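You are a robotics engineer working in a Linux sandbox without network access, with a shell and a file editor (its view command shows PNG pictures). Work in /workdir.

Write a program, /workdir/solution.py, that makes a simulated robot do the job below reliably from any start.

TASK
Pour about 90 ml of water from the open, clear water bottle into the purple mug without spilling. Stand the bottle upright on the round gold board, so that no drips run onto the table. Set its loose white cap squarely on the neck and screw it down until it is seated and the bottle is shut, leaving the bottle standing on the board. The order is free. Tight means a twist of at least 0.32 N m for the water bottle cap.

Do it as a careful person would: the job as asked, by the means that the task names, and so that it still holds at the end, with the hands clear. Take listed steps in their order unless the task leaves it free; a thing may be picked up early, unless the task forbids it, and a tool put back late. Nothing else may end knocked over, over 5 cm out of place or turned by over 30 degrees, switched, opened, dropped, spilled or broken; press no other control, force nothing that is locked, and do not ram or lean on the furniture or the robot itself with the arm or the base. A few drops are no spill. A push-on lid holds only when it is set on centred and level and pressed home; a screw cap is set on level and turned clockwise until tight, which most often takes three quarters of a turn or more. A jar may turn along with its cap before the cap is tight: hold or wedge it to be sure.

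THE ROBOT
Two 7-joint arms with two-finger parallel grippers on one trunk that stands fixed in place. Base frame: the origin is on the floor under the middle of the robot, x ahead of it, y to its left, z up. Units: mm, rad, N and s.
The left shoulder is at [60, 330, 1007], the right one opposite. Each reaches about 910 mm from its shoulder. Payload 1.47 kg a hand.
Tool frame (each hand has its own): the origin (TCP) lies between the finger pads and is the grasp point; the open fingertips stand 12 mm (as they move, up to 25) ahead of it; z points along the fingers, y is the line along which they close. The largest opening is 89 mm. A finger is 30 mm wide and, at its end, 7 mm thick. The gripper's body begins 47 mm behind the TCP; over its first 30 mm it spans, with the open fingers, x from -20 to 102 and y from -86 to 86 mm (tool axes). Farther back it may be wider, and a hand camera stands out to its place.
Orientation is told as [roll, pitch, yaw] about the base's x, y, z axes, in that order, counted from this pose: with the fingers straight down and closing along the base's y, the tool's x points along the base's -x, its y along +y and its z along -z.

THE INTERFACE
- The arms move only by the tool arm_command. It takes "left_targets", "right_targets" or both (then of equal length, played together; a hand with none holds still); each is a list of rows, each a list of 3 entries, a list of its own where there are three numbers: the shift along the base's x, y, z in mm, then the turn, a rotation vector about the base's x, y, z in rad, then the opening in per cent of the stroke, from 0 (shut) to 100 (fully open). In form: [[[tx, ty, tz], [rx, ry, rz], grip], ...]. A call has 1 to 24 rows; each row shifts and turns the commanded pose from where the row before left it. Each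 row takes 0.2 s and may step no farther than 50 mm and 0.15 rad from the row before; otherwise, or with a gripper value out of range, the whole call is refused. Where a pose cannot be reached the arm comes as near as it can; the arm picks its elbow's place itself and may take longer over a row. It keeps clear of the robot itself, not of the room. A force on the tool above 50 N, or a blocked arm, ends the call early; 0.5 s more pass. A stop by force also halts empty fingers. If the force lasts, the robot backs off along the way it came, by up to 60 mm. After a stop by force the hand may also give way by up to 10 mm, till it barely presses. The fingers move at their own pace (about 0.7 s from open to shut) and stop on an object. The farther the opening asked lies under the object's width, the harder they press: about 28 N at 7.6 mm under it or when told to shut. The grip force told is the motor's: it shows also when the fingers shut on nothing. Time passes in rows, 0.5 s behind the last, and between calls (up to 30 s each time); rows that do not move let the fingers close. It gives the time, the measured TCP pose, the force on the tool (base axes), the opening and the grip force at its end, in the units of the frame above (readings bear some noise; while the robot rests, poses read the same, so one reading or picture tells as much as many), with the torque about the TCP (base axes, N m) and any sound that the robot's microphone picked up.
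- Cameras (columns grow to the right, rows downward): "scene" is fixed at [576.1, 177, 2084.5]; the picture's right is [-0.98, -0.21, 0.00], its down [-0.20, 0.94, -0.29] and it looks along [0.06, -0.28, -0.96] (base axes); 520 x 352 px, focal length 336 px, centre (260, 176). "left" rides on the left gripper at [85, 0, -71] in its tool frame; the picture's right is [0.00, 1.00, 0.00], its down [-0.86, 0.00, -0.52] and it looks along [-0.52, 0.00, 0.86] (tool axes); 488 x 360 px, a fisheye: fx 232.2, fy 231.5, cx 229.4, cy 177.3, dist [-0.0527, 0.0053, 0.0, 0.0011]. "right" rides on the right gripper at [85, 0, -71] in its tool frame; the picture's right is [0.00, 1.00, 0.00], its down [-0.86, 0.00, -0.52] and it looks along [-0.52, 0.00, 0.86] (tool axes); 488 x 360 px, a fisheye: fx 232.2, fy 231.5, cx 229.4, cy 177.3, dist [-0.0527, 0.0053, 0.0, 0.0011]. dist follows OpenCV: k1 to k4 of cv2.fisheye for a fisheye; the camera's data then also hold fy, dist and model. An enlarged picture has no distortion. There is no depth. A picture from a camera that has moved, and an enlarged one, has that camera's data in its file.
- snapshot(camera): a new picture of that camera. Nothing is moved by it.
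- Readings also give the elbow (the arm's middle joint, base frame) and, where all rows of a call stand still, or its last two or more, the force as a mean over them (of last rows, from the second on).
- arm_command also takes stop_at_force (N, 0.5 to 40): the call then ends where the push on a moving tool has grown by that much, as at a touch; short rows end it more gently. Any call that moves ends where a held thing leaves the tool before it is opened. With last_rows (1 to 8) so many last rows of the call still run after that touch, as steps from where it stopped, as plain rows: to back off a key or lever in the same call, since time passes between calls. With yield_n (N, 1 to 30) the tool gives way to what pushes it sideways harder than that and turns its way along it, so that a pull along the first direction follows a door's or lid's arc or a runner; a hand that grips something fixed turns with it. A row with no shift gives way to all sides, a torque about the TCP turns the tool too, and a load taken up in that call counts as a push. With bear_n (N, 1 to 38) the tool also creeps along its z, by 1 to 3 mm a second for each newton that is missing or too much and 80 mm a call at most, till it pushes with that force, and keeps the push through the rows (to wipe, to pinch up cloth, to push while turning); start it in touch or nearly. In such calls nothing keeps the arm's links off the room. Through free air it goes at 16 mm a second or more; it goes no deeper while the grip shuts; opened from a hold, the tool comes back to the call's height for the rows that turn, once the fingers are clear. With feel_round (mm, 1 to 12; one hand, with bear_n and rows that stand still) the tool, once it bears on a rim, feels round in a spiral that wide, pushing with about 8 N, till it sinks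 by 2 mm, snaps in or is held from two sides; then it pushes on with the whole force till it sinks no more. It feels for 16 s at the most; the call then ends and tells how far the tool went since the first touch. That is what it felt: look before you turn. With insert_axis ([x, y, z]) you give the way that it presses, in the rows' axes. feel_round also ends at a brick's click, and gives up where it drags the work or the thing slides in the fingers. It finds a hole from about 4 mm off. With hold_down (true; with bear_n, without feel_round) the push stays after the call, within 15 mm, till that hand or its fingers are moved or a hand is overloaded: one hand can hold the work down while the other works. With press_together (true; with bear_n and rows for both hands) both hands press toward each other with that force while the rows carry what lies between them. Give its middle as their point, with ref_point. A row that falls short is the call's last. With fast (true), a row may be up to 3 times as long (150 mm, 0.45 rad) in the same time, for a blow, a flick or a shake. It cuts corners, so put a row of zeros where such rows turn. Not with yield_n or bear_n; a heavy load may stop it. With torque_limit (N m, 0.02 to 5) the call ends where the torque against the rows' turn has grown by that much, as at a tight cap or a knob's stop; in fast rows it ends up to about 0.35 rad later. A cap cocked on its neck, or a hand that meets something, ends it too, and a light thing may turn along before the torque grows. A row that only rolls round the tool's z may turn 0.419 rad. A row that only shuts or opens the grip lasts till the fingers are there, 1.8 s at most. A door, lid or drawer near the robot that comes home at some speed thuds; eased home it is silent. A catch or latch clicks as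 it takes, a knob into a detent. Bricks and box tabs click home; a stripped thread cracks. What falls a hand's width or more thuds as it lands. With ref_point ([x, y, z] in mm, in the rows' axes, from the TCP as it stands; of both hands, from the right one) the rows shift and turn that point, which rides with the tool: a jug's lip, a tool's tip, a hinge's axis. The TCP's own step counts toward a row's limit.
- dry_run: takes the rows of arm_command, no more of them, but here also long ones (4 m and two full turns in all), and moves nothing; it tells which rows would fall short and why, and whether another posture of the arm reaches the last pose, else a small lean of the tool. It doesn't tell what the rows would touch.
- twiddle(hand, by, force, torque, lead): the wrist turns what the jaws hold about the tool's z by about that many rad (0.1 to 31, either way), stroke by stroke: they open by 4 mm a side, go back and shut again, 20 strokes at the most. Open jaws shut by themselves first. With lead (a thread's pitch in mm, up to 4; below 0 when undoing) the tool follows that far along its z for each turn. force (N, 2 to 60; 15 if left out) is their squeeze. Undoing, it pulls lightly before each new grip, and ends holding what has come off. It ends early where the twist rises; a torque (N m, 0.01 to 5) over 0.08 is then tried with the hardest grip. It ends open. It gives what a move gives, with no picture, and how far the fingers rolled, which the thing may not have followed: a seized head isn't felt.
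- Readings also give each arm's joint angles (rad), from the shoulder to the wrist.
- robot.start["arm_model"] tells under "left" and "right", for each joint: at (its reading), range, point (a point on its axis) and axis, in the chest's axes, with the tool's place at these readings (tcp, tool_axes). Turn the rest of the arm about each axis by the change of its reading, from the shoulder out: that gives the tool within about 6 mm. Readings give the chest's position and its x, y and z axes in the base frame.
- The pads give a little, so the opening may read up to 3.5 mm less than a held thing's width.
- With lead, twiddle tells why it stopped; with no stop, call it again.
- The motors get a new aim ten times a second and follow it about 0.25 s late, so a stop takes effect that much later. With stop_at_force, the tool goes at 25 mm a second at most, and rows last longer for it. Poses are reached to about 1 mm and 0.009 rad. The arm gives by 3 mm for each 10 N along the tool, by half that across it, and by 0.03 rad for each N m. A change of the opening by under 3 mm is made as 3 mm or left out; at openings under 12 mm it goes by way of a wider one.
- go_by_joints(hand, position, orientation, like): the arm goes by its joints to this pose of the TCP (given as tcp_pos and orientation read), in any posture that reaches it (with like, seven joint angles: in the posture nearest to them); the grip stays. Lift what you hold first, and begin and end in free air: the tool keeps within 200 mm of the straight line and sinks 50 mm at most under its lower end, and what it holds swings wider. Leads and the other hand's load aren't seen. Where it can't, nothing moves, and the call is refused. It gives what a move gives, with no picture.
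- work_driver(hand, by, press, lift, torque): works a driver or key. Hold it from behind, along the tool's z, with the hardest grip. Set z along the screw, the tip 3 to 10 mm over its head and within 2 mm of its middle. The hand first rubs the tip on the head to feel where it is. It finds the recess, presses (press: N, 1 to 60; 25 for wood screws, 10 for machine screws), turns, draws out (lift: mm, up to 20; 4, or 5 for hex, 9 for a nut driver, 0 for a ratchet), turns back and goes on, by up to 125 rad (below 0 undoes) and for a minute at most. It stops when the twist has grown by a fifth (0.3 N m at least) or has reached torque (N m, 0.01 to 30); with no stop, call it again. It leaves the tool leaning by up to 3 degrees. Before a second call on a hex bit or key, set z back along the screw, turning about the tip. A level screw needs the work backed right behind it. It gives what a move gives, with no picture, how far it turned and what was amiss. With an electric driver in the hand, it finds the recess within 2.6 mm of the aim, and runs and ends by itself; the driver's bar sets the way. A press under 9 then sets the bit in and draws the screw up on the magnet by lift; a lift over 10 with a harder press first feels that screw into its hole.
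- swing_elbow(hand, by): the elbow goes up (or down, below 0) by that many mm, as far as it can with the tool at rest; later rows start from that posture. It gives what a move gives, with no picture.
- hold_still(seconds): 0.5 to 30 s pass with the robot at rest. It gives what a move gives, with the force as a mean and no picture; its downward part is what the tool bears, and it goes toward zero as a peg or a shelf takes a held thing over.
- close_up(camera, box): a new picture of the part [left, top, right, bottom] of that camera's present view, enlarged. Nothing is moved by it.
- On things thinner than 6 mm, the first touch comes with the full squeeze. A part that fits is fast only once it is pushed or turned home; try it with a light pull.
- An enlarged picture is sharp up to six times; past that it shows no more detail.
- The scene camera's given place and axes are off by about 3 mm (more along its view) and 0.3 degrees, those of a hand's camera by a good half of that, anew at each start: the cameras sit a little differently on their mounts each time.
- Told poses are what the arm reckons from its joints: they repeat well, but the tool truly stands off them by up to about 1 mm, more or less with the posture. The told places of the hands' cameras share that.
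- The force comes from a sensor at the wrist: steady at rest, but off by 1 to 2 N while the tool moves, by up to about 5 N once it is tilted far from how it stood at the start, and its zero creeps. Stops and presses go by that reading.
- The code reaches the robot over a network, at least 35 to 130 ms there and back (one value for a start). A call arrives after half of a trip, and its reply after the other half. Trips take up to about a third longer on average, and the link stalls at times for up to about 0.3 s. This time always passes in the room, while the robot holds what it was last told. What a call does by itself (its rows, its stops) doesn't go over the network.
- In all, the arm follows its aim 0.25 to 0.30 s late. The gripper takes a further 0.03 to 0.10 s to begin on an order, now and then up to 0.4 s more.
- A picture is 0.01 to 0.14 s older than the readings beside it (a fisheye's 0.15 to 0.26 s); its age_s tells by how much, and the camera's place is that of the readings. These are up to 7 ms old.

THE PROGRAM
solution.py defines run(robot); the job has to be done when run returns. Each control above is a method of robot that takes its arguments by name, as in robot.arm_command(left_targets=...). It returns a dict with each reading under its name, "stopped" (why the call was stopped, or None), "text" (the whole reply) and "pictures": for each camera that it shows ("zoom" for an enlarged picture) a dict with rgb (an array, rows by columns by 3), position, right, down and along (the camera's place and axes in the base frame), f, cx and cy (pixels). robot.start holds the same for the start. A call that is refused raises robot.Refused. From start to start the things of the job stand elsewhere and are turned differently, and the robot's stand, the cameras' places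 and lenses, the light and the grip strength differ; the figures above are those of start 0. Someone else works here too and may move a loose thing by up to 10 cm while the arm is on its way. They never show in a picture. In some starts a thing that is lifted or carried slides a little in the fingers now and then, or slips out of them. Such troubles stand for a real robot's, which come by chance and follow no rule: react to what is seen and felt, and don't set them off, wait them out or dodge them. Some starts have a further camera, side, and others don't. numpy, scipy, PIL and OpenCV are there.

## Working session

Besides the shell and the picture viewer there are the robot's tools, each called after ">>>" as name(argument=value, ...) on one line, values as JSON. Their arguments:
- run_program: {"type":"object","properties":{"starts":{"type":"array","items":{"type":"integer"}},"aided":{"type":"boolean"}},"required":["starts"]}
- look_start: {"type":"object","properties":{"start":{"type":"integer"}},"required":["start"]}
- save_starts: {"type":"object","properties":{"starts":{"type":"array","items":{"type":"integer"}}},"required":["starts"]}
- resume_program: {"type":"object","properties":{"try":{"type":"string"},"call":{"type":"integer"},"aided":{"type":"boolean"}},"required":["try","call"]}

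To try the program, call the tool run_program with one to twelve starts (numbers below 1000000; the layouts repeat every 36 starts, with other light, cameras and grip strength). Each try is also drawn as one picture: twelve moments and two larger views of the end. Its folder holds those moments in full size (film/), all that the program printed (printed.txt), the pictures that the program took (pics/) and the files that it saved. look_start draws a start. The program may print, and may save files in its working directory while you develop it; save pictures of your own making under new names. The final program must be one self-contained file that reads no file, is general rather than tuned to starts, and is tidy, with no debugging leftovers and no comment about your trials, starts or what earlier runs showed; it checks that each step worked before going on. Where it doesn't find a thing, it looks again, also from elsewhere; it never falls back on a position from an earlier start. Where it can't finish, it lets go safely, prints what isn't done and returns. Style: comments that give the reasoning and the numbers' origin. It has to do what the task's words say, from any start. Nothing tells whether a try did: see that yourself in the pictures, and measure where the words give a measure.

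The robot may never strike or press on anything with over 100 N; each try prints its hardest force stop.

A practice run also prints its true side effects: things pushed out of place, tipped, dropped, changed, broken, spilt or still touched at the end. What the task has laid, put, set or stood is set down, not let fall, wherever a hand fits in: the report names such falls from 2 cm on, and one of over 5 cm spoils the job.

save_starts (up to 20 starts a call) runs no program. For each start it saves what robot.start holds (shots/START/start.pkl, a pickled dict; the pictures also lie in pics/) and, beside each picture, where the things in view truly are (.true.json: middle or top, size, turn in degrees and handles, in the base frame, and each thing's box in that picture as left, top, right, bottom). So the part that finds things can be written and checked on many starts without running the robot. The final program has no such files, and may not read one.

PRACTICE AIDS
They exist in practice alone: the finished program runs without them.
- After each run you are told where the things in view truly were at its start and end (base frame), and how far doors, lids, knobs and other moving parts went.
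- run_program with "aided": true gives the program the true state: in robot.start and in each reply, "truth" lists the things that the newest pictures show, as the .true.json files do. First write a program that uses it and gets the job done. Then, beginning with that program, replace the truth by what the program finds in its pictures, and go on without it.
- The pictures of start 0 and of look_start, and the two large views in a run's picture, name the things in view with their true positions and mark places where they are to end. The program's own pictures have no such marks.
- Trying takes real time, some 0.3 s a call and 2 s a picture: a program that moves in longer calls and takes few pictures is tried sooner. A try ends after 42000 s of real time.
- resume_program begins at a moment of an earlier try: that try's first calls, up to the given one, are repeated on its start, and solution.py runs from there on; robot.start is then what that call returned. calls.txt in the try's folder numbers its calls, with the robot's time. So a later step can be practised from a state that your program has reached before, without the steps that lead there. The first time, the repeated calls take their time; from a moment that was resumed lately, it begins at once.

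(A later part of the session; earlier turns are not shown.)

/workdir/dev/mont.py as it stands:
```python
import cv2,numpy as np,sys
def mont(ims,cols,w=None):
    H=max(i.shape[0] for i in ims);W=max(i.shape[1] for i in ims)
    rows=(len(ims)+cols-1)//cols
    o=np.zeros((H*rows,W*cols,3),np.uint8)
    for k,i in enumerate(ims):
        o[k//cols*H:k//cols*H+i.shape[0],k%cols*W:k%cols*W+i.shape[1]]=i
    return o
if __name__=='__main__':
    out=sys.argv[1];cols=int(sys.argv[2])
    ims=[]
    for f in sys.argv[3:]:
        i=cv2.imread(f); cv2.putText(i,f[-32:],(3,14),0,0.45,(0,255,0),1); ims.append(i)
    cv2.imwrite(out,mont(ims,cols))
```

View /workdir/dev/m1.png

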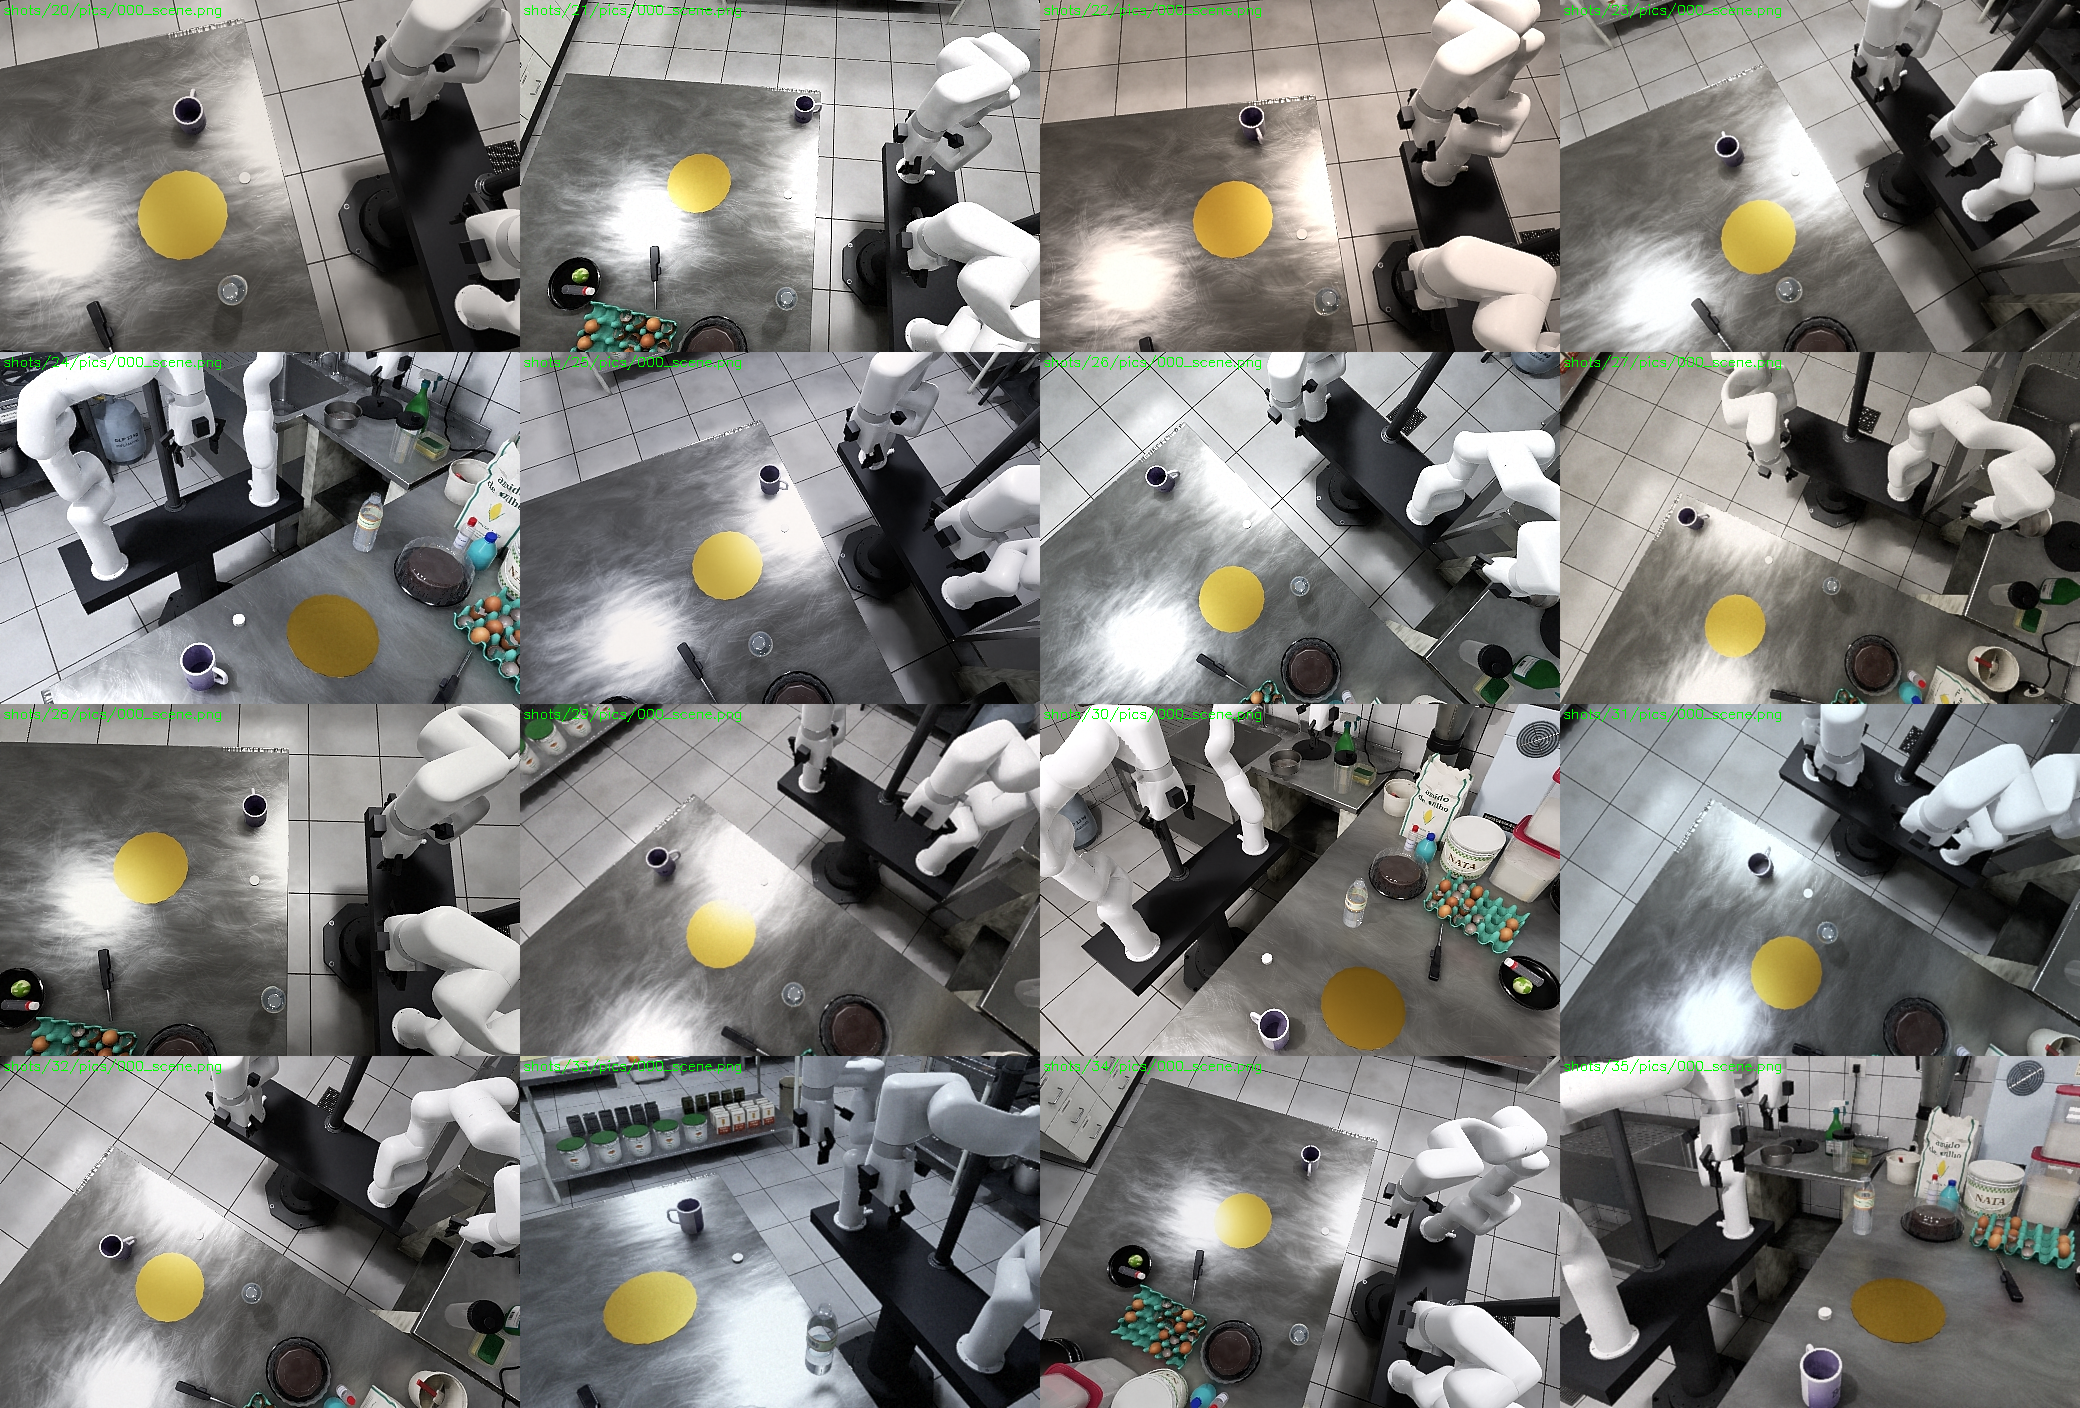

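```bash
cd /workdir; cat > solution.py <<'E'
import numpy as np, time
def run(robot):
    print(robot.start.get('truth'))
    for box in ([245,275,305,325],[255,80,315,130],[243,170,303,210]):
        r=robot.close_up(camera='scene',box=box)
        print({k:(v.shape if k=='rgb' else v) for k,v in r['pictures']['zoom'].items()})
    r=robot.close_up(camera='left',box=[240,160,340,280])
    print(r['text'])
    print({k:(v.shape if k=='rgb' else v) for k,v in r['pictures']['zoom'].items()})
    r=robot.close_up(camera='left',box=[0,170,80,260])
    print({k:(v.shape if k=='rgb' else v) for k,v in r['pictures']['zoom'].items()})
    for i in range(10):
        r=robot.hold_still(seconds=0.5)
        print(r['t'],r['right_ft_force'],r['right_torque'],r['left_ft_force'],r['left_torque'])
    print(r['text'])
    for i in range(10):
        r=robot.hold_still(seconds=10)
        print(r['t'],r['right_ft_force'],r['right_torque'],r['left_ft_force'],r['left_torque'])
    t0=time.time()
    r=robot.arm_command(right_targets=[[[20,0,0],[0,0,0],100]]*3)
    print(time.time()-t0, r['text'], list(r), list(r['pictures']))
    r=robot.dry_run(right_targets=[[[900,0,0],[0,0,0],100]])
    print(r)
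    r=robot.dry_run(right_targets=[[[100,0,0],[0,0,0],100]])
    print(r)
    r=robot.snapshot(camera='right'); print(r['text'], list(r))
    print([a for a in dir(robot) if not a.startswith('_')])
E
```

```text
(no output)
```

>>> run_program(starts=[0], aided=true)

```text
start 0: the program ran to its end; ended at 118 s after 29 calls; force stops 0; side effects: none; picture: runs/003_start0/film.png
truly, at the start (base frame, mm): water bottle middle [520.0, 235.0, 1006.0], turned -71.0 degrees; purple mug middle [606.0, -446.0, 946.0], turned -161.0 degrees; gold cake board middle [867.0, -63.0, 901.0], turned 20.0 degrees; water bottle cap middle [588.0, -118.0, 907.0], turned 0.0 degrees
truly, at the end (base frame, mm): water bottle middle [520.0, 235.0, 1006.0], turned -71.0 degrees; purple mug middle [606.0, -446.0, 946.0], turned -161.0 degrees; gold cake board middle [867.0, -63.0, 901.0], turned 20.0 degrees; water bottle cap middle [588.0, -118.0, 907.0], turned 0.0 degrees
ght_gripper_force: 0.1
right_joint angles: [1.152, -0.216, -0.588, 1.475, -0.124, 1.847, -2.601]
right_elbow: [78.0, -361.1, 1303.0]
right joints allow a turn about the tool's z of: [5.76, -0.524]
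chest position: [-0.1, -0.1, 1006.9]
chest axes: [[1.0, 0.0, 0.0001], [0.0, 1.0, 0.0], [-0.0001, 0.0, 1.0]] ['stopped', 'text', 't', 'left_tcp_pos', 'left_orientation', 'left_ft_force', 'left_torque', 'left_finger_gap', 'left_gripper_force', 'left_joint angles', 'left_elbow', 'right_tcp_pos', 'right_orientation', 'right_ft_force', 'right_torque', 'right_finger_gap', 'right_gripper_force', 'right_joint angles', 'right_elbow', "right joints allow a turn about the tool's z of", 'chest position', 'chest axes', 'truth', 'pictures'] []
{'stopped': None, 'text': 'right hand would fall short: row 1 (row 1: the arm is stretched; short by 745.0 mm and 0.0 rad; no clear posture reaches the last pose from here)', 'right hand would fall short': 'row 1 (row 1: the arm is stretched; short by 745.0 mm and 0.0 rad; no clear posture reaches the last pose from here)', 'truth': [{'name': 'water bottle', 'centre': [520.0, 235.0, 1006.0], 'size': [65.0, 63.0, 212.0], 'yaw': -71.0, 'tilt': 0, 'foot_top_z': [900.0, 1111.0]}, {'name': 'purple mug', 'centre': [606.0, -446.0, 946.0], 'size': [115.0, 76.0, 91.0], 'yaw': -161.0, 'tilt': 0, 'foot_top_z': [900.0, 991.0], 'handles': [[559.0, -463.0, 952.0]]}, {'name': 'gold cake board', 'centre': [867.0, -63.0, 901.0], 'size': [240.0, 240.0, 3.0], 'yaw': 20.0, 'tilt': 0, 'foot_top_z': [900.0, 903.0]}, {'name': 'water bottle cap', 'centre': [588.0, -118.0, 907.0], 'size': [32.0, 32.0, 14.0], 'yaw': 0.0, 'tilt': 0, 'foot_top_z': [900.0, 914.0]}], 'pictures': {}}
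{'stopped': None, 'text': 'every row is in reach', 'every row is in reach': '', 'truth': [{'name': 'water bottle', 'centre': [520.0, 235.0, 1006.0], 'size': [65.0, 63.0, 212.0], 'yaw': -71.0, 'tilt': 0, 'foot_top_z': [900.0, 1111.0]}, {'name': 'purple mug', 'centre': [606.0, -446.0, 946.0], 'size': [115.0, 76.0, 91.0], 'yaw': -161.0, 'tilt': 0, 'foot_top_z': [900.0, 991.0], 'handles': [[559.0, -463.0, 952.0]]}, {'name': 'gold cake board', 'centre': [867.0, -63.0, 901.0], 'size': [240.0, 240.0, 3.0], 'yaw': 20.0, 'tilt': 0, 'foot_top_z': [900.0, 903.0]}, {'name': 'water bottle cap', 'centre': [588.0, -118.0, 907.0], 'size': [32.0, 32.0, 14.0], 'yaw': 0.0, 'tilt': 0, 'foot_top_z': [900.0, 914.0]}], 'pictures': {}}
taken ['stopped', 'text', 'taken', 'truth', 'pictures']
['Refused', 'start']
```

```bash
cd /workdir; ls -R runs/003_start0 | head -50; cut -c1-600 runs/003_start0/printed.txt | head -120; cat runs/003_start0/calls.txt | head; python3 dev/mont.py dev/m1.png 3 runs/003_start0/pics/*zoom*.png
```

```text
runs/003_start0:
calls.txt
film
film.png
pics
printed.txt
solution.py

runs/003_start0/film:
00_0s.png
01_6s.png
02_11s.png
03_32s.png
04_42s.png
05_53s.png
06_64s.png
07_74s.png
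08_85s.png
09_106s.png
10_116s.png
11_118s.png

runs/003_start0/pics:
000_left.json
000_left.png
000_right.json
000_right.png
000_scene.json
000_scene.png
001_zoom.json
001_zoom.png
002_zoom.json
002_zoom.png
003_zoom.json
003_zoom.png
004_zoom.json
004_zoom.png
005_zoom.json
005_zoom.png
041_right.json
041_right.png
[{'name': 'water bottle', 'centre': [520.0, 235.0, 1006.0], 'size': [65.0, 63.0, 212.0], 'yaw': -71.0, 'tilt': 0, 'foot_top_z': [900.0, 1111.0]}, {'name': 'purple mug', 'centre': [606.0, -446.0, 946.0], 'size': [115.0, 76.0, 91.0], 'yaw': -161.0, 'tilt': 0, 'foot_top_z': [900.0, 991.0], 'handles': [[559.0, -463.0, 952.0]]}, {'name': 'gold cake board', 'centre': [867.0, -63.0, 901.0], 'size': [240.0, 240.0, 3.0], 'yaw': 20.0, 'tilt': 0, 'foot_top_z': [900.0, 903.0]}, {'name': 'water bottle cap', 'centre': [588.0, -118.0, 907.0], 'size': [32.0, 32.0, 14.0], 'yaw': 0.0, 'tilt': 0, 'foot_top_z': [
{'position': array([ 576.1,  177. , 2084.5]), 'right': array([-0.9782, -0.2075,  0.    ]), 'down': array([-0.1986,  0.9363, -0.2896]), 'along': array([ 0.0601, -0.2833, -0.9571]), 'f': 2365.6, 'cx': 154.4, 'cy': -697.0, 'age_s': 0.023, 'rgb': (352, 520, 3)}
{'position': array([ 576.1,  177. , 2084.5]), 'right': array([-0.9782, -0.2075,  0.    ]), 'down': array([-0.1986,  0.9363, -0.2896]), 'along': array([ 0.0601, -0.2833, -0.9571]), 'f': 2365.6, 'cx': 84.0, 'cy': 675.8, 'age_s': 0.049, 'rgb': (352, 520, 3)}
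{'position': array([ 576.1,  177. , 2084.5]), 'right': array([-0.9782, -0.2075,  0.    ]), 'down': array([-0.1986,  0.9363, -0.2896]), 'along': array([ 0.0601, -0.2833, -0.9571]), 'f': 2912.2, 'cx': 147.3, 'cy': 54.7, 'age_s': 0.042, 'rgb': (352, 520, 3)}
3.40 times; it has an f, cx and cy of its own
{'position': array([ 281.5,  138.7, 1292.8]), 'right': array([-1.e-04,  1.e+00,  2.e-04]), 'down': array([ 8.556e-01, -1.000e-04,  5.176e-01]), 'along': array([ 5.176e-01,  2.000e-04, -8.556e-01]), 'f': 790.4, 'cx': -1.3, 'cy': 65.1, 'age_s': 0.179, 'rgb': (488, 488, 3)}
{'position': array([ 281.5,  138.7, 1292.7]), 'right': array([-1.e-04,  1.e+00,  2.e-04]), 'down': array([ 8.556e-01, -1.000e-04,  5.176e-01]), 'along': array([ 5.176e-01,  2.000e-04, -8.556e-01]), 'f': 433.4, 'cx': 822.9, 'cy': 106.8, 'age_s': 0.195, 'rgb': (488, 488, 3)}
1.4 [0.0, -0.1, -0.1] [0.01, 0.0, 0.0] [0.0, 0.0, -0.1] [0.01, 0.0, 0.0]
2.4 [0.0, 0.0, 0.0] [0.0, 0.0, 0.0] [0.1, 0.1, 0.1] [-0.02, 0.01, 0.0]
3.5 [0.1, 0.0, 0.1] [0.0, 0.01, 0.0] [0.0, 0.0, 0.0] [0.0, 0.0, 0.0]
4.5 [0.1, 0.1, -0.1] [-0.01, 0.01, 0.0] [0.1, 0.0, 0.0] [0.0, 0.01, 0.0]
5.5 [0.0, 0.0, 0.0] [0.0, 0.0, 0.0] [-0.1, 0.0, 0.0] [0.0, -0.02, 0.0]
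6.6 [0.1, 0.0, 0.2] [0.0, 0.02, 0.0] [0.0, 0.0, 0.1] [0.0, 0.0, 0.0]
7.7 [0.0, 0.0, 0.1] [-0.01, 0.0, 0.0] [0.0, 0.0, 0.0] [0.0, -0.01, 0.0]
8.7 [0.0, 0.0, 0.1] [0.0, 0.0, 0.0] [-0.1, -0.1, 0.0] [0.01, -0.02, 0.0]
9.8 [0.0, 0.1, 0.1] [-0.01, 0.0, 0.0] [0.0, 0.0, 0.1] [0.0, -0.01, 0.0]
10.8 [0.0, 0.2, 0.0] [-0.04, 0.01, 0.0] [0.0, 0.0, 0.0] [0.0, -0.01, 0.0]
t: 10.8
left_tcp_pos: [365.9, 139.2, 1222.4]
left_orientation: [0.0, 0.0, 0.0]
left_ft_force: [0.0, 0.0, 0.0]
left_mean force: [0.01, 0.01, -0.01]
left_torque: [0.0, -0.01, 0.0]
left_finger_gap: 88.7
left_gripper_force: 0.1
left_joint angles: [0.941, -0.278, -0.288, 1.564, -0.082, 1.843, -2.501]
left_elbow: [53.0, 364.1, 1302.9]
right_tcp_pos: [352.6, -170.5, 1222.5]
right_orientation: [0.0, 0.0, 0.0]
right_ft_force: [0.0, 0.2, 0.0]
right_mean force: [0.06, 0.09, 0.07]
right_torque: [-0.04, 0.01, 0.0]
right_finger_gap: 88.7
right_gripper_force: 0.1
right_joint angles: [1.169, -0.405, -0.447, 1.634, -0.18, 1.871, -2.44]
right_elbow: [52.8, -405.1, 1294.8]
chest position: [-0.1, -0.1, 1006.9]
chest axes: [[1.0, 0.0, 0.0], [0.0, 1.0, 0.0], [0.0, 0.0, 1.0]]
21.4 [0.2, 0.1, -0.1] [-0.01, 0.03, 0.0] [0.0, 0.0, 0.0] [0.0, 0.0, -0.01]
31.9 [0.0, 0.3, 0.2] [-0.04, 0.01, -0.01] [0.0, 0.0, 0.0] [0.0, 0.0, 0.0]
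42.5 [0.2, 0.0, 0.2] [0.0, 0.02, -0.01] [-0.1, 0.0, 0.0] [0.01, -0.03, 0.0]
53.0 [0.1, 0.3, 0.1] [-0.04, 0.02, -0.01] [0.0, -0.1, -0.1] [0.01, -0.01, 0.0]
63.6 [0.1, 0.2, 0.1] [-0.02, 0.01, -0.01] [0.0, 0.0, -0.1] [0.01, 0.0, 0.0]
74.1 [0.2, 0.4, 0.1] [-0.05, 0.03, -0.01] [-0.1, -0.1, 0.0] [0.02, -0.02, 0.01]
84.7 [0.2, 0.4, 0.0] [-0.05, 0.03, -0.01] [0.0, -0.1, 0.0] [0.03, -0.02, 0.0]
95.2 [0.2, 0.4, -0.2] [-0.05, 0.03, -0.01] [-0.1, -0.1, 0.0] [0.02, -0.03, 0.0]
105.8 [0.4, 0.2, -0.2] [-0.03, 0.06, -0.01] [-0.1, -0.1, 0.1] [0.02, -0.03, 0.0]
116.3 [0.3, 0.4, 0.0] [-0.05, 0.05, -0.01] [-0.1, -0.1, 0.0] [0.02, -0.03, 0.0]
1.656508207321167 t: 117.5
left_tcp_pos: [365.8, 139.2, 1222.4]
left_orientation: [0.0, 0.0, 0.0]
left_ft_force: [-0.1, 0.0, 0.1]
left_torque: [0.01, -0.03, 0.0]
left_finger_gap: 88.7
left_gripper_force: 0.1
left_joint angles: [0.941, -0.278, -0.288, 1.564, -0.082, 1.843, -2.501]
left_elbow: [53.0, 364.1, 1302.9]
right_tcp_pos: [412.9, -170.8, 1222.7]
right_orientation: [0.0, 0.0, -0.002]
right_ft_force: [0.1, 0.2, 0.0]
right_torque: [-0.03, 0.03, -0.02]
right_finger_gap: 88.7
right_gripper_force: 0.1
right_joint angles: [1.152, -0.216, -0.588, 1.475, -0.124, 1.847, -2.601]
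right_elbow: [78.0, -361.1, 1303.0]
right joints allow a turn about the tool's z of: [5.76, -0.524]
chest position: [-0.1, -0.1, 1006.9]
chest axes: [[1.0, 0.0, 0.0001], [0.0, 1.0, 0.0], [-0.0001, 0.0, 1.0]] ['stopped', 'text', 't', 'left_tcp_pos', 'left_orientation', 'left_ft_force', 'left_torque', 'left_finger_gap', 'left_gripper_force', 'left_joint angles', 'left_elbow', 'right_tcp_pos', 'right_orientation', 'right_ft_force', 'right_torque', 'right_finger_gap', 'right_gripper_force', 'right_joint angles', 'right_elbow', "right joints allow a turn about the tool's z of", 'chest position', 'chest axes', 'truth', 'pictures'] []
{'stopped': None, 'text': 'right hand would fall short: row 1 (row 1: the arm is stretched; short by 745.0 mm and 0.0 rad; no clear posture reaches the last pose from here)', 'right hand would fall short': 'row 1 (row 1: the arm is stretched; short by 745.0 mm and 0.0 rad; no clear posture reaches the last pose from here)', 'truth': [{'name': 'water bottle', 'centre': [520.0, 235.0, 1006.0], 'size': [65.0, 63.0, 212.0], 'yaw': -71.0, 'tilt': 0, 'foot_top_z': [900.0, 1111.0]}, {'name': 'purple mug', 'centre': [606.0, -446.0, 946.0], 'size': [115.0, 76.0, 91.0], 'yaw': -161.0, 'tilt': 0, 'foot_t
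{'stopped': None, 'text': 'every row is in reach', 'every row is in reach': '', 'truth': [{'name': 'water bottle', 'centre': [520.0, 235.0, 1006.0], 'size': [65.0, 63.0, 212.0], 'yaw': -71.0, 'tilt': 0, 'foot_top_z': [900.0, 1111.0]}, {'name': 'purple mug', 'centre': [606.0, -446.0, 946.0], 'size': [115.0, 76.0, 91.0], 'yaw': -161.0, 'tilt': 0, 'foot_top_z': [900.0, 991.0], 'handles': [[559.0, -463.0, 952.0]]}, {'name': 'gold cake board', 'centre': [867.0, -63.0, 901.0], 'size': [240.0, 240.0, 3.0], 'yaw': 20.0, 'tilt': 0, 'foot_top_z': [900.0, 903.0]}, {'name': 'water bottle cap', 'centre': [
taken ['stopped', 'text', 'taken', 'truth', 'pictures']
['Refused', 'start']
1 0.1 s close_up
2 0.1 s close_up
3 0.2 s close_up
4 0.2 s close_up
5 0.3 s close_up
6 1.4 s hold_still
7 2.4 s hold_still
8 3.5 s hold_still
9 4.5 s hold_still
10 5.5 s hold_still
```

View /workdir/dev/m1.png

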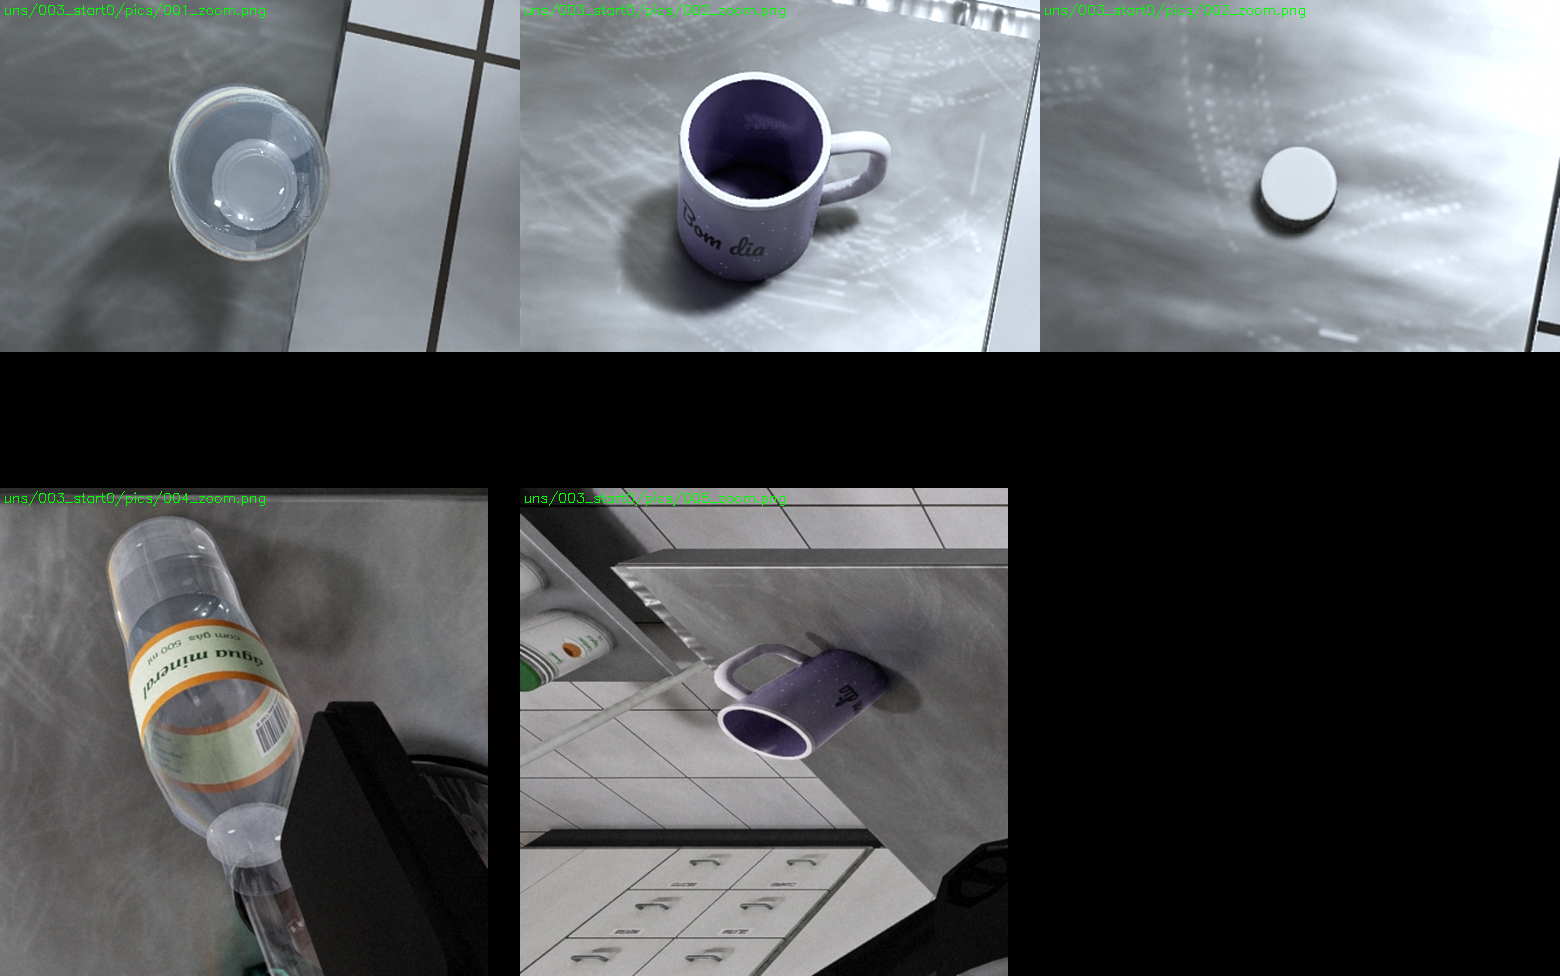

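```bash
cd /workdir; cat > dev/base0.py <<'E'
import numpy as np, cv2, time, pickle
from scipy.spatial.transform import Rotation as Rot
UP=np.array([0.,0.,1.])
R0=np.diag([-1.,1.,-1.])
def rv(v): return Rot.from_rotvec(v).as_matrix()
def logr(R): return Rot.from_matrix(R).as_rotvec()
def unit(v): v=np.asarray(v,float); return v/np.linalg.norm(v)
def from_rpy(o): return Rot.from_euler('xyz',o).as_matrix()@R0
def to_rpy(R):
    import warnings
    with warnings.catch_warnings():
        warnings.simplefilter('ignore')
        return Rot.from_matrix(R@R0).as_euler('xyz')
def side_R(yaw,pitch=0.):
    z=np.array([np.cos(yaw)*np.cos(pitch),np.sin(yaw)*np.cos(pitch),-np.sin(pitch)])
    y=np.array([np.sin(yaw),-np.cos(yaw),0.])
    return np.column_stack([np.cross(y,z),y,z])
def rod(a,t):
    K=np.array([[0,-a[2],a[1]],[a[2],0,-a[0]],[-a[1],a[0],0]])
    return np.eye(3)+np.sin(t)*K+(1-np.cos(t))*K@K
class Kin:
    def __init__(s,start,side):
        m=start['arm_model'][side]; C=np.array(start['chest axes']).T; c=np.array(start['chest position'])
        s.at=np.array(m['at']); s.lo,s.hi=np.array(m['range']).T
        s.pt=np.array(m['point'])@C.T+c; s.ax=np.array([unit(a) for a in m['axis']])@C.T
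        s.tcp=C@np.array(m['tcp'])+c; s.R=C@np.array(m['tool_axes']).T
    def fk(s,q):
        R=np.eye(3);t=np.zeros(3);P=[];A=[]
        for i in range(7):
            P.append(R@s.pt[i]+t);A.append(R@s.ax[i])
            Ri=rod(s.ax[i],q[i]-s.at[i]); t=t+R@(s.pt[i]-Ri@s.pt[i]); R=R@Ri
        return R@s.tcp+t,R@s.R,np.array(P),np.array(A)
    def ik(s,p,R,q,n=80,margin=0.1):
        q=np.array(q,float)
        for _ in range(n):
            p1,R1,P,A=s.fk(q)
            e=np.r_[(p-p1)/300,logr(R@R1.T)]
            if np.linalg.norm(e)<1e-3: return q
            J=np.vstack([np.cross(A,p1-P).T/300,A.T])
            d=J.T@np.linalg.solve(J@J.T+1e-3*np.eye(6),e)
            d*=min(1,.3/np.abs(d).max())
            q=np.clip(q+d,s.lo+margin,s.hi-margin)
        return None
E
cat > dev/k1.py <<'E'
import sys; sys.path.insert(0,'dev')
from base0 import *
np.set_printoptions(precision=2,suppress=True,linewidth=200)
st=pickle.load(open('shots/0/start.pkl','rb'))
for side in ('left','right'):
    k=Kin(st,side)
    p,R,P,A=k.fk(np.zeros(7)); print(side,p,'\n',R,'\n',P,'\n',A)
for s in range(40):
    st=pickle.load(open(f'shots/{s}/start.pkl','rb')); print(s,st['left_joint angles'],st['right_joint angles'])
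E
python3 dev/k1.py
```

```text
left [ -41.03  329.84 1889.17] 
 [[-1.  0. -0.]
 [-0. -1.  0.]
 [-0.  0.  1.]] 
 [[  59.9   329.9  1006.9 ]
 [  59.9   329.9  1006.9 ]
 [  59.85  329.92 1299.88]
 [ 112.41  329.86 1299.9 ]
 [  34.89  329.92 1642.37]
 [  34.89  329.92 1642.37]
 [ -41.08  329.86 1739.37]] 
 [[ 0.  0. -1.]
 [ 0.  1.  0.]
 [ 0.  0. -1.]
 [ 0.  1. -0.]
 [ 0. -0. -1.]
 [-0.  1. -0.]
 [ 0. -0. -1.]]
right [ -41.2  -330.07 1889.28] 
 [[-1. -0. -0.]
 [ 0. -1.  0.]
 [-0.  0.  1.]] 
 [[  59.9  -330.1  1006.9 ]
 [  59.9  -330.1  1006.9 ]
 [  59.85 -330.16 1299.89]
 [ 112.31 -330.08 1299.92]
 [  34.76 -330.1  1642.47]
 [  34.76 -330.1  1642.47]
 [ -41.23 -330.09 1739.48]] 
 [[ 0.  0.  1.]
 [ 0.  1.  0.]
 [-0.  0.  1.]
 [-0.  1. -0.]
 [-0.  0.  1.]
 [ 0.  1. -0.]
 [-0.  0.  1.]]
0 [0.941, -0.278, -0.288, 1.564, -0.082, 1.843, -2.501] [1.169, -0.405, -0.447, 1.634, -0.18, 1.871, -2.44]
1 [0.656, -0.265, 0.045, 1.34, 0.012, 2.065, -2.435] [0.688, -0.246, 0.031, 1.323, 0.009, 2.063, -2.419]
2 [0.944, -0.332, -0.3, 1.607, -0.101, 1.852, -2.51] [0.682, -0.293, 0.052, 1.503, 0.016, 1.934, -2.407]
3 [1.161, -0.548, -0.428, 1.723, -0.23, 1.916, -2.431] [0.569, -0.119, 0.068, 1.422, 0.009, 1.838, -2.501]
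4 [0.71, -0.325, -0.138, 1.616, -0.045, 1.847, -2.574] [0.88, -0.354, -0.129, 1.368, -0.052, 2.124, -2.41]
5 [1.229, -0.401, -0.483, 1.494, -0.201, 1.998, -2.447] [0.724, -0.22, 0.003, 1.258, 0.0, 2.103, -2.414]
6 [0.621, -0.195, 0.072, 1.176, 0.017, 2.157, -2.44] [1.203, -0.443, -0.464, 1.653, -0.202, 1.883, -2.426]
7 [1.028, -0.281, -0.375, 1.403, -0.112, 1.998, -2.52] [1.105, -0.279, -0.417, 1.463, -0.12, 1.934, -2.482]
8 [0.993, -0.274, -0.353, 1.395, -0.103, 2.004, -2.531] [0.801, -0.253, -0.073, 1.241, -0.023, 2.154, -2.423]
9 [0.635, -0.131, 0.131, 1.211, 0.019, 2.058, -2.368] [1.216, -0.435, -0.466, 1.436, -0.222, 2.087, -2.463]
10 [0.702, -0.209, 0.016, 1.222, 0.003, 2.129, -2.423] [1.19, -0.394, -0.461, 1.627, -0.18, 1.869, -2.436]
11 [1.038, -0.326, -0.363, 1.595, -0.119, 1.85, -2.482] [0.848, -0.19, -0.077, 1.237, -0.017, 2.093, -2.377]
12 [1.264, -0.436, -0.497, 1.56, -0.22, 1.963, -2.419] [0.67, -0.251, 0.08, 1.47, 0.023, 1.923, -2.388]
13 [0.901, -0.37, -0.14, 1.412, -0.058, 2.096, -2.4] [0.78, -0.241, -0.03, 1.34, -0.009, 2.04, -2.393]
14 [-0.445, -0.136, -0.302, 1.433, -0.042, 1.838, 2.384] [1.304, -0.374, -0.534, 1.508, -0.202, 1.951, -2.419]
15 [0.929, -0.354, -0.162, 1.321, -0.068, 2.168, -2.403] [0.913, -0.22, -0.257, 1.515, -0.056, 1.838, -2.496]
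16 [-0.785, -0.129, -0.056, 1.433, -0.009, 1.838, 2.299] [0.744, -0.304, -0.002, 1.487, -0.002, 1.958, -2.402]
17 [0.942, -0.393, -0.168, 1.401, -0.075, 2.128, -2.393] [0.689, -0.185, 0.073, 1.318, 0.014, 2.007, -2.374]
18 [0.567, -0.133, 0.061, 1.435, 0.009, 1.838, -2.508] [0.949, -0.449, -0.171, 1.344, -0.094, 2.238, -2.402]
19 [0.97, -0.49, -0.176, 1.445, -0.101, 2.178, -2.386] [0.771, -0.101, 0.099, 1.403, 0.01, 1.84, -2.271]
20 [0.759, -0.265, -0.028, 1.319, -0.01, 2.086, -2.419] [1.251, -0.459, -0.485, 1.562, -0.227, 1.983, -2.423]
21 [0.663, -0.274, 0.04, 1.358, 0.012, 2.058, -2.435] [0.731, -0.251, -0.01, 1.292, -0.003, 2.101, -2.423]
22 [0.597, -0.112, 0.047, 1.415, 0.005, 1.838, -2.496] [1.208, -0.522, -0.445, 1.585, -0.241, 2.025, -2.433]
23 [0.866, -0.426, -0.262, 1.682, -0.112, 1.871, -2.548] [0.6, -0.086, 0.059, 1.388, 0.005, 1.84, -2.48]
24 [-0.836, -0.131, -0.091, 1.431, -0.012, 1.838, 2.211] [0.73, -0.138, 0.077, 1.321, 0.012, 1.958, -2.33]
25 [1.038, -0.337, -0.38, 1.405, -0.141, 2.046, -2.525] [0.81, -0.19, -0.185, 1.424, -0.037, 1.904, -2.525]
26 [-0.942, -0.394, 0.115, 1.536, 0.049, 1.995, 2.323] [1.33, -0.407, -0.543, 1.503, -0.227, 1.981, -2.409]
27 [-0.871, -0.374, 0.068, 1.496, 0.028, 2.018, 2.346] [0.915, -0.213, -0.257, 1.51, -0.056, 1.838, -2.494]
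28 [0.756, -0.26, -0.012, 1.379, -0.002, 2.023, -2.398] [0.71, -0.169, 0.03, 1.192, 0.005, 2.117, -2.4]
29 [0.824, -0.342, -0.236, 1.518, -0.086, 1.955, -2.574] [1.183, -0.372, -0.459, 1.609, -0.169, 1.864, -2.438]
30 [-0.864, -0.389, 0.113, 1.527, 0.047, 2.0, 2.403] [0.824, -0.279, -0.103, 1.208, -0.035, 2.215, -2.44]
31 [0.661, -0.23, 0.068, 1.344, 0.017, 2.026, -2.407] [0.761, -0.271, -0.033, 1.326, -0.009, 2.084, -2.419]
32 [-0.826, -0.419, 0.096, 1.602, 0.042, 1.957, 2.419] [1.237, -0.33, -0.506, 1.414, -0.175, 2.012, -2.463]
33 [0.92, -0.265, -0.269, 1.553, -0.073, 1.843, -2.503] [1.147, -0.325, -0.436, 1.581, -0.14, 1.854, -2.45]
34 [0.843, -0.297, -0.117, 1.225, -0.042, 2.211, -2.435] [1.183, -0.37, -0.459, 1.609, -0.168, 1.862, -2.436]
35 [0.867, -0.298, -0.267, 1.426, -0.086, 2.002, -2.567] [1.021, -0.241, -0.344, 1.525, -0.084, 1.841, -2.477]
36 [1.021, -0.284, -0.349, 1.562, -0.099, 1.845, -2.482] [0.871, -0.318, -0.11, 1.389, -0.04, 2.066, -2.395]
37 [0.857, -0.361, -0.103, 1.473, -0.04, 2.028, -2.4] [1.016, -0.234, -0.351, 1.449, -0.084, 1.911, -2.496]
38 [0.998, -0.398, -0.342, 1.649, -0.136, 1.866, -2.498] [0.707, -0.216, 0.056, 1.388, 0.012, 1.97, -2.375]
39 [-0.667, -0.281, -0.126, 1.285, -0.042, 2.136, 2.332] [0.726, -0.202, 0.063, 1.436, 0.014, 1.906, -2.347]
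```

```bash
cd /workdir; cat > dev/rig0.py <<'E'
np.set_printoptions(precision=3,suppress=True,linewidth=200)
class Rig:
    def __init__(s,robot):
        s.r=robot; s.last=dict(robot.start); s.grip={'left':100,'right':100}; s.n=0
        s.truth={}
        s.note(robot.start)
        s.kin={h:Kin(robot.start if 'arm_model' in robot.start else START0,h) for h in ('left','right')}
    def note(s,r):
        if 'left_tcp_pos' in r: s.last=r
        for t in r.get('truth') or []: s.truth[t['name']]=t
        if r.get('stopped'): print('STOPPED',r['stopped'])
        return r
    def call(s,name,**k): return s.note(getattr(s.r,name)(**k))
    def pose(s,h): return np.array(s.last[h+'_tcp_pos']),from_rpy(s.last[h+'_orientation'])
    def q(s,h): return np.array(s.last[h+'_joint angles'])
    def path(s,h,poses,grip=None,**k):
        if grip is not None: s.grip[h]=grip
        p,R=s.pose(h); rows=[]
        for p1,R1 in poses:
            rows.append([list(map(float,p1-p)),list(map(float,logr(R1@R.T))),s.grip[h]]); p,R=p1,R1
        for i in range(0,len(rows),24):
            r=s.call('arm_command',**{h+'_targets':rows[i:i+24]},**k)
            if r['stopped']: break
        return r
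    def move(s,h,p1,R1=None,step=30,turn=.12,grip=None,**k):
        p,R=s.pose(h); p1=np.array(p1,float); R1=R if R1 is None else R1
        w=logr(R1@R.T); n=int(max(1,np.ceil(np.linalg.norm(p1-p)/step),np.ceil(np.linalg.norm(w)/turn)))
        r=s.path(h,[(p+(p1-p)*i/n,rv(w*i/n)@R) for i in range(1,n+1)],grip,**k)
        p2,R2=s.pose(h)
        print(h,'t',r['t'],'->',p1,'err',p2-p1,logr(R2@R1.T),'q',s.q(h),'elb',r[h+'_elbow'],'wrist',s.kin[h].fk(s.q(h))[2][5])
        return r
    def setgrip(s,h,g):
        s.grip[h]=g
        r=s.call('arm_command',**{h+'_targets':[[[0,0,0],[0,0,0],g]]})
        print(h,'gap',r[h+'_finger_gap'],'F',r[h+'_gripper_force']); return r
    def joints(s,h,p,R,like=None):
        k={} if like is None else {'like':list(map(float,like))}
        r=s.call('go_by_joints',hand=h,position=list(map(float,p)),orientation=list(map(float,to_rpy(R))),**k)
        print(h,'joints',r['t'],s.pose(h)[0],s.q(h),like); return r
    def weigh(s,h,sec=1):
        r=s.call('hold_still',seconds=sec); return np.array(r[h+'_mean force'])
    def snap(s,c): return s.call('snapshot',camera=c)['pictures'][c]
    def zoom(s,c,box): return s.call('close_up',camera=c,box=[int(b) for b in box])['pictures']['zoom']
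def project(c,P):
    d=np.asarray(P,float)-c['position']; x,y,z=d@c['right'],d@c['down'],d@c['along']
    if c.get('model')=='fisheye':
        r=np.hypot(x,y)+1e-9; t=np.arctan2(r,z); k=c['dist']
        td=t*(1+k[0]*t**2+k[1]*t**4+k[2]*t**6+k[3]*t**8); u,v=td*x/r,td*y/r
    else: u,v=x/z,y/z
    return np.stack([c['cx']+c['f']*u,c['cy']+c.get('fy',c['f'])*v],-1)
E
cat > dev/k2.py <<'E'
import sys; sys.path.insert(0,'dev')
from base0 import *
np.set_printoptions(precision=2,suppress=True,linewidth=200)
st=pickle.load(open('shots/0/start.pkl','rb'))
for side,sg in (('right',1),('left',-1)):
  k=Kin(st,side); sh=k.pt[0]
  for d in (450,550,650,750,850,880):
    for a in (10,20,35,50):
        b=0.3*sg
        p=sh+d*np.array([np.cos(b),np.sin(b),0]); p[2]=1015
        R=side_R(b+sg*np.radians(a))
        q=k.ik(p,R,[0,0.3,0,1.8,2.3,0.9,0.5 if side=='right' else 0.5],n=200)
        q2=k.ik(p,R,[0,0.3,0,1.8,-2.3,0.9,0.5 if side=='right' else 0.5],n=200)
        print(side,d,a,q,None if q is None else k.fk(q)[2][5][2].round(),q2,None if q2 is None else k.fk(q2)[2][5][2].round())
E
python3 dev/k2.py
```

```text
right 450 10 [-0.   -0.46  0.2   2.87  2.76  0.91 -2.81] 1087.0 [ 1.37 -1.88 -1.68  2.78 -2.95  0.58  1.1 ] 981.0
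right 450 20 [ 0.   -0.4   0.04  2.85  2.41  1.03 -2.69] 1083.0 [ 1.41 -1.67 -1.6   2.64 -2.95  0.27  1.3 ] 995.0
right 450 35 [-0.02 -0.25 -0.12  2.74  1.98  1.24 -2.57] 1079.0 [ 1.53 -1.56 -1.59  2.4  -2.95 -0.13  1.37] 1000.0
right 450 50 [-0.   -0.06 -0.25  2.56  1.68  1.47 -2.5 ] 1076.0 [ 1.71 -1.44 -1.67  2.15 -2.8  -0.5   1.24] 991.0
right 550 10 [ 0.19 -0.09  0.02  2.54  2.8   0.91 -2.93] 1089.0 None None
right 550 20 [ 0.17 -0.05 -0.05  2.51  2.49  0.99 -2.75] 1085.0 [ 1.77 -1.69 -1.57  2.32 -2.95  0.3   1.28] 994.0
right 550 35 [ 0.14  0.05 -0.16  2.42  2.1   1.19 -2.56] 1079.0 [ 1.87 -1.56 -1.59  2.06 -2.95 -0.13  1.38] 1001.0
right 550 50 [ 0.15  0.2  -0.28  2.25  1.81  1.44 -2.45] 1073.0 [-1.04  1.19  1.16  1.84 -2.17 -0.69  0.77] 961.0
right 650 10 [ 0.39  0.21 -0.16  2.17  2.82  0.84 -2.89] 1089.0 None None
right 650 20 [ 0.32  0.24 -0.16  2.15  2.52  0.94 -2.7 ] 1084.0 [-1.06  1.67  1.6   1.93 -2.95  0.23  1.29] 994.0
right 650 35 [ 0.26  0.32 -0.23  2.06  2.16  1.15 -2.48] 1075.0 [-0.94  1.54  1.54  1.63 -2.95 -0.23  1.41] 1003.0
right 650 50 [ 0.25  0.47 -0.33  1.89  1.92  1.42 -2.33] 1068.0 [-0.6   1.18  0.88  1.29 -2.07 -0.89  0.93] 970.0
right 750 10 [ 0.55  0.52 -0.34  1.75  2.81  0.74 -2.72] 1084.0 [-0.74  1.85  1.75  1.63 -2.95  0.41  1.07] 979.0
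right 750 20 [ 0.43  0.54 -0.28  1.74  2.52  0.85 -2.55] 1078.0 [-0.72  1.61  1.59  1.43 -2.95  0.07  1.34] 998.0
right 750 35 [ 0.34  0.62 -0.3   1.64  2.2   1.09 -2.33] 1067.0 [-0.5   1.47  1.33  0.97 -2.66 -0.49  1.27] 993.0
right 750 50 [ 0.29  0.78 -0.39  1.43  2.02  1.38 -2.16] 1057.0 None None
right 850 10 [ 0.57  0.92 -0.48  1.17  2.77  0.56 -2.44] 1073.0 [-0.32  1.63  1.66  0.88 -2.95  0.09  1.28] 993.0
right 850 20 [ 0.46  0.91 -0.38  1.17  2.49  0.72 -2.29] 1065.0 None None
right 850 35 [ 0.35  1.01 -0.38  1.03  2.22  0.98 -2.07] 1051.0 None None
right 850 50 [ 0.21  1.43 -0.86  0.38  2.47  1.25 -1.69] 1024.0 None None
right 880 10 [ 0.53  1.09 -0.51  0.88  2.73  0.46 -2.31] 1066.0 [-0.03  1.69  1.65  0.48 -2.07 -0.07  0.37] 944.0
right 880 20 [ 0.43  1.07 -0.41  0.9   2.45  0.64 -2.16] 1058.0 [-0.15  1.75  1.8   0.8  -1.21  0.04 -0.65] 954.0
right 880 35 [ 0.3   1.22 -0.43  0.67  2.2   0.91 -1.91] 1041.0 None None
right 880 50 None None None None
left 450 10 [-0.   -0.46  0.2   2.87  2.76  0.91 -2.81] 1087.0 [ 1.37 -1.88 -1.68  2.78 -2.95  0.58  1.1 ] 981.0
left 450 20 [ 0.   -0.4   0.04  2.85  2.41  1.03 -2.69] 1083.0 [ 1.41 -1.67 -1.6   2.64 -2.95  0.27  1.3 ] 995.0
left 450 35 [-0.02 -0.25 -0.12  2.74  1.98  1.24 -2.57] 1079.0 [ 1.53 -1.56 -1.59  2.4  -2.95 -0.13  1.37] 1000.0
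left 450 50 [-0.   -0.06 -0.25  2.56  1.68  1.47 -2.5 ] 1076.0 [ 1.71 -1.44 -1.67  2.14 -2.8  -0.5   1.25] 991.0
left 550 10 [ 0.19 -0.09  0.02  2.54  2.8   0.91 -2.93] 1089.0 None None
left 550 20 [ 0.17 -0.05 -0.05  2.51  2.49  0.99 -2.75] 1085.0 [ 1.77 -1.69 -1.57  2.32 -2.95  0.3   1.29] 994.0
left 550 35 [ 0.14  0.05 -0.16  2.42  2.1   1.19 -2.56] 1079.0 [ 1.87 -1.56 -1.59  2.06 -2.95 -0.13  1.38] 1001.0
left 550 50 [ 0.15  0.2  -0.28  2.25  1.81  1.44 -2.45] 1073.0 [-1.04  1.18  1.16  1.84 -2.17 -0.69  0.77] 960.0
left 650 10 [ 0.39  0.21 -0.16  2.17  2.82  0.84 -2.89] 1089.0 None None
left 650 20 [ 0.32  0.24 -0.16  2.15  2.52  0.94 -2.7 ] 1084.0 [-1.06  1.67  1.6   1.93 -2.95  0.23  1.29] 994.0
left 650 35 [ 0.26  0.32 -0.23  2.06  2.16  1.15 -2.48] 1075.0 [-0.94  1.54  1.54  1.63 -2.95 -0.23  1.41] 1003.0
left 650 50 [ 0.25  0.47 -0.33  1.89  1.92  1.42 -2.33] 1068.0 [-0.6   1.18  0.88  1.29 -2.07 -0.89  0.93] 970.0
left 750 10 [ 0.55  0.52 -0.34  1.75  2.81  0.74 -2.72] 1084.0 [-0.74  1.85  1.75  1.63 -2.95  0.41  1.08] 979.0
left 750 20 [ 0.43  0.54 -0.28  1.74  2.52  0.85 -2.55] 1078.0 [-0.72  1.61  1.59  1.43 -2.95  0.07  1.34] 998.0
left 750 35 [ 0.34  0.62 -0.3   1.64  2.2   1.09 -2.33] 1067.0 [-0.5   1.47  1.33  0.97 -2.66 -0.49  1.27] 993.0
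left 750 50 [ 0.29  0.78 -0.39  1.43  2.02  1.38 -2.16] 1057.0 None None
left 850 10 [ 0.57  0.92 -0.48  1.17  2.77  0.56 -2.44] 1073.0 [-0.32  1.63  1.66  0.88 -2.95  0.09  1.28] 993.0
left 850 20 [ 0.46  0.91 -0.38  1.17  2.49  0.72 -2.29] 1065.0 None None
left 850 35 [ 0.35  1.01 -0.38  1.03  2.22  0.98 -2.07] 1051.0 None None
left 850 50 [ 0.22  1.44 -0.93  0.39  2.53  1.26 -1.68] 1023.0 None None
left 880 10 [ 0.53  1.09 -0.51  0.88  2.73  0.46 -2.31] 1066.0 [-0.03  1.69  1.65  0.48 -2.07 -0.07  0.37] 944.0
left 880 20 [ 0.43  1.07 -0.41  0.9   2.45  0.64 -2.16] 1057.0 [-0.15  1.75  1.8   0.8  -1.21  0.04 -0.65] 954.0
left 880 35 [ 0.3   1.22 -0.43  0.67  2.2   0.91 -1.91] 1040.0 None None
left 880 50 None None None None
```

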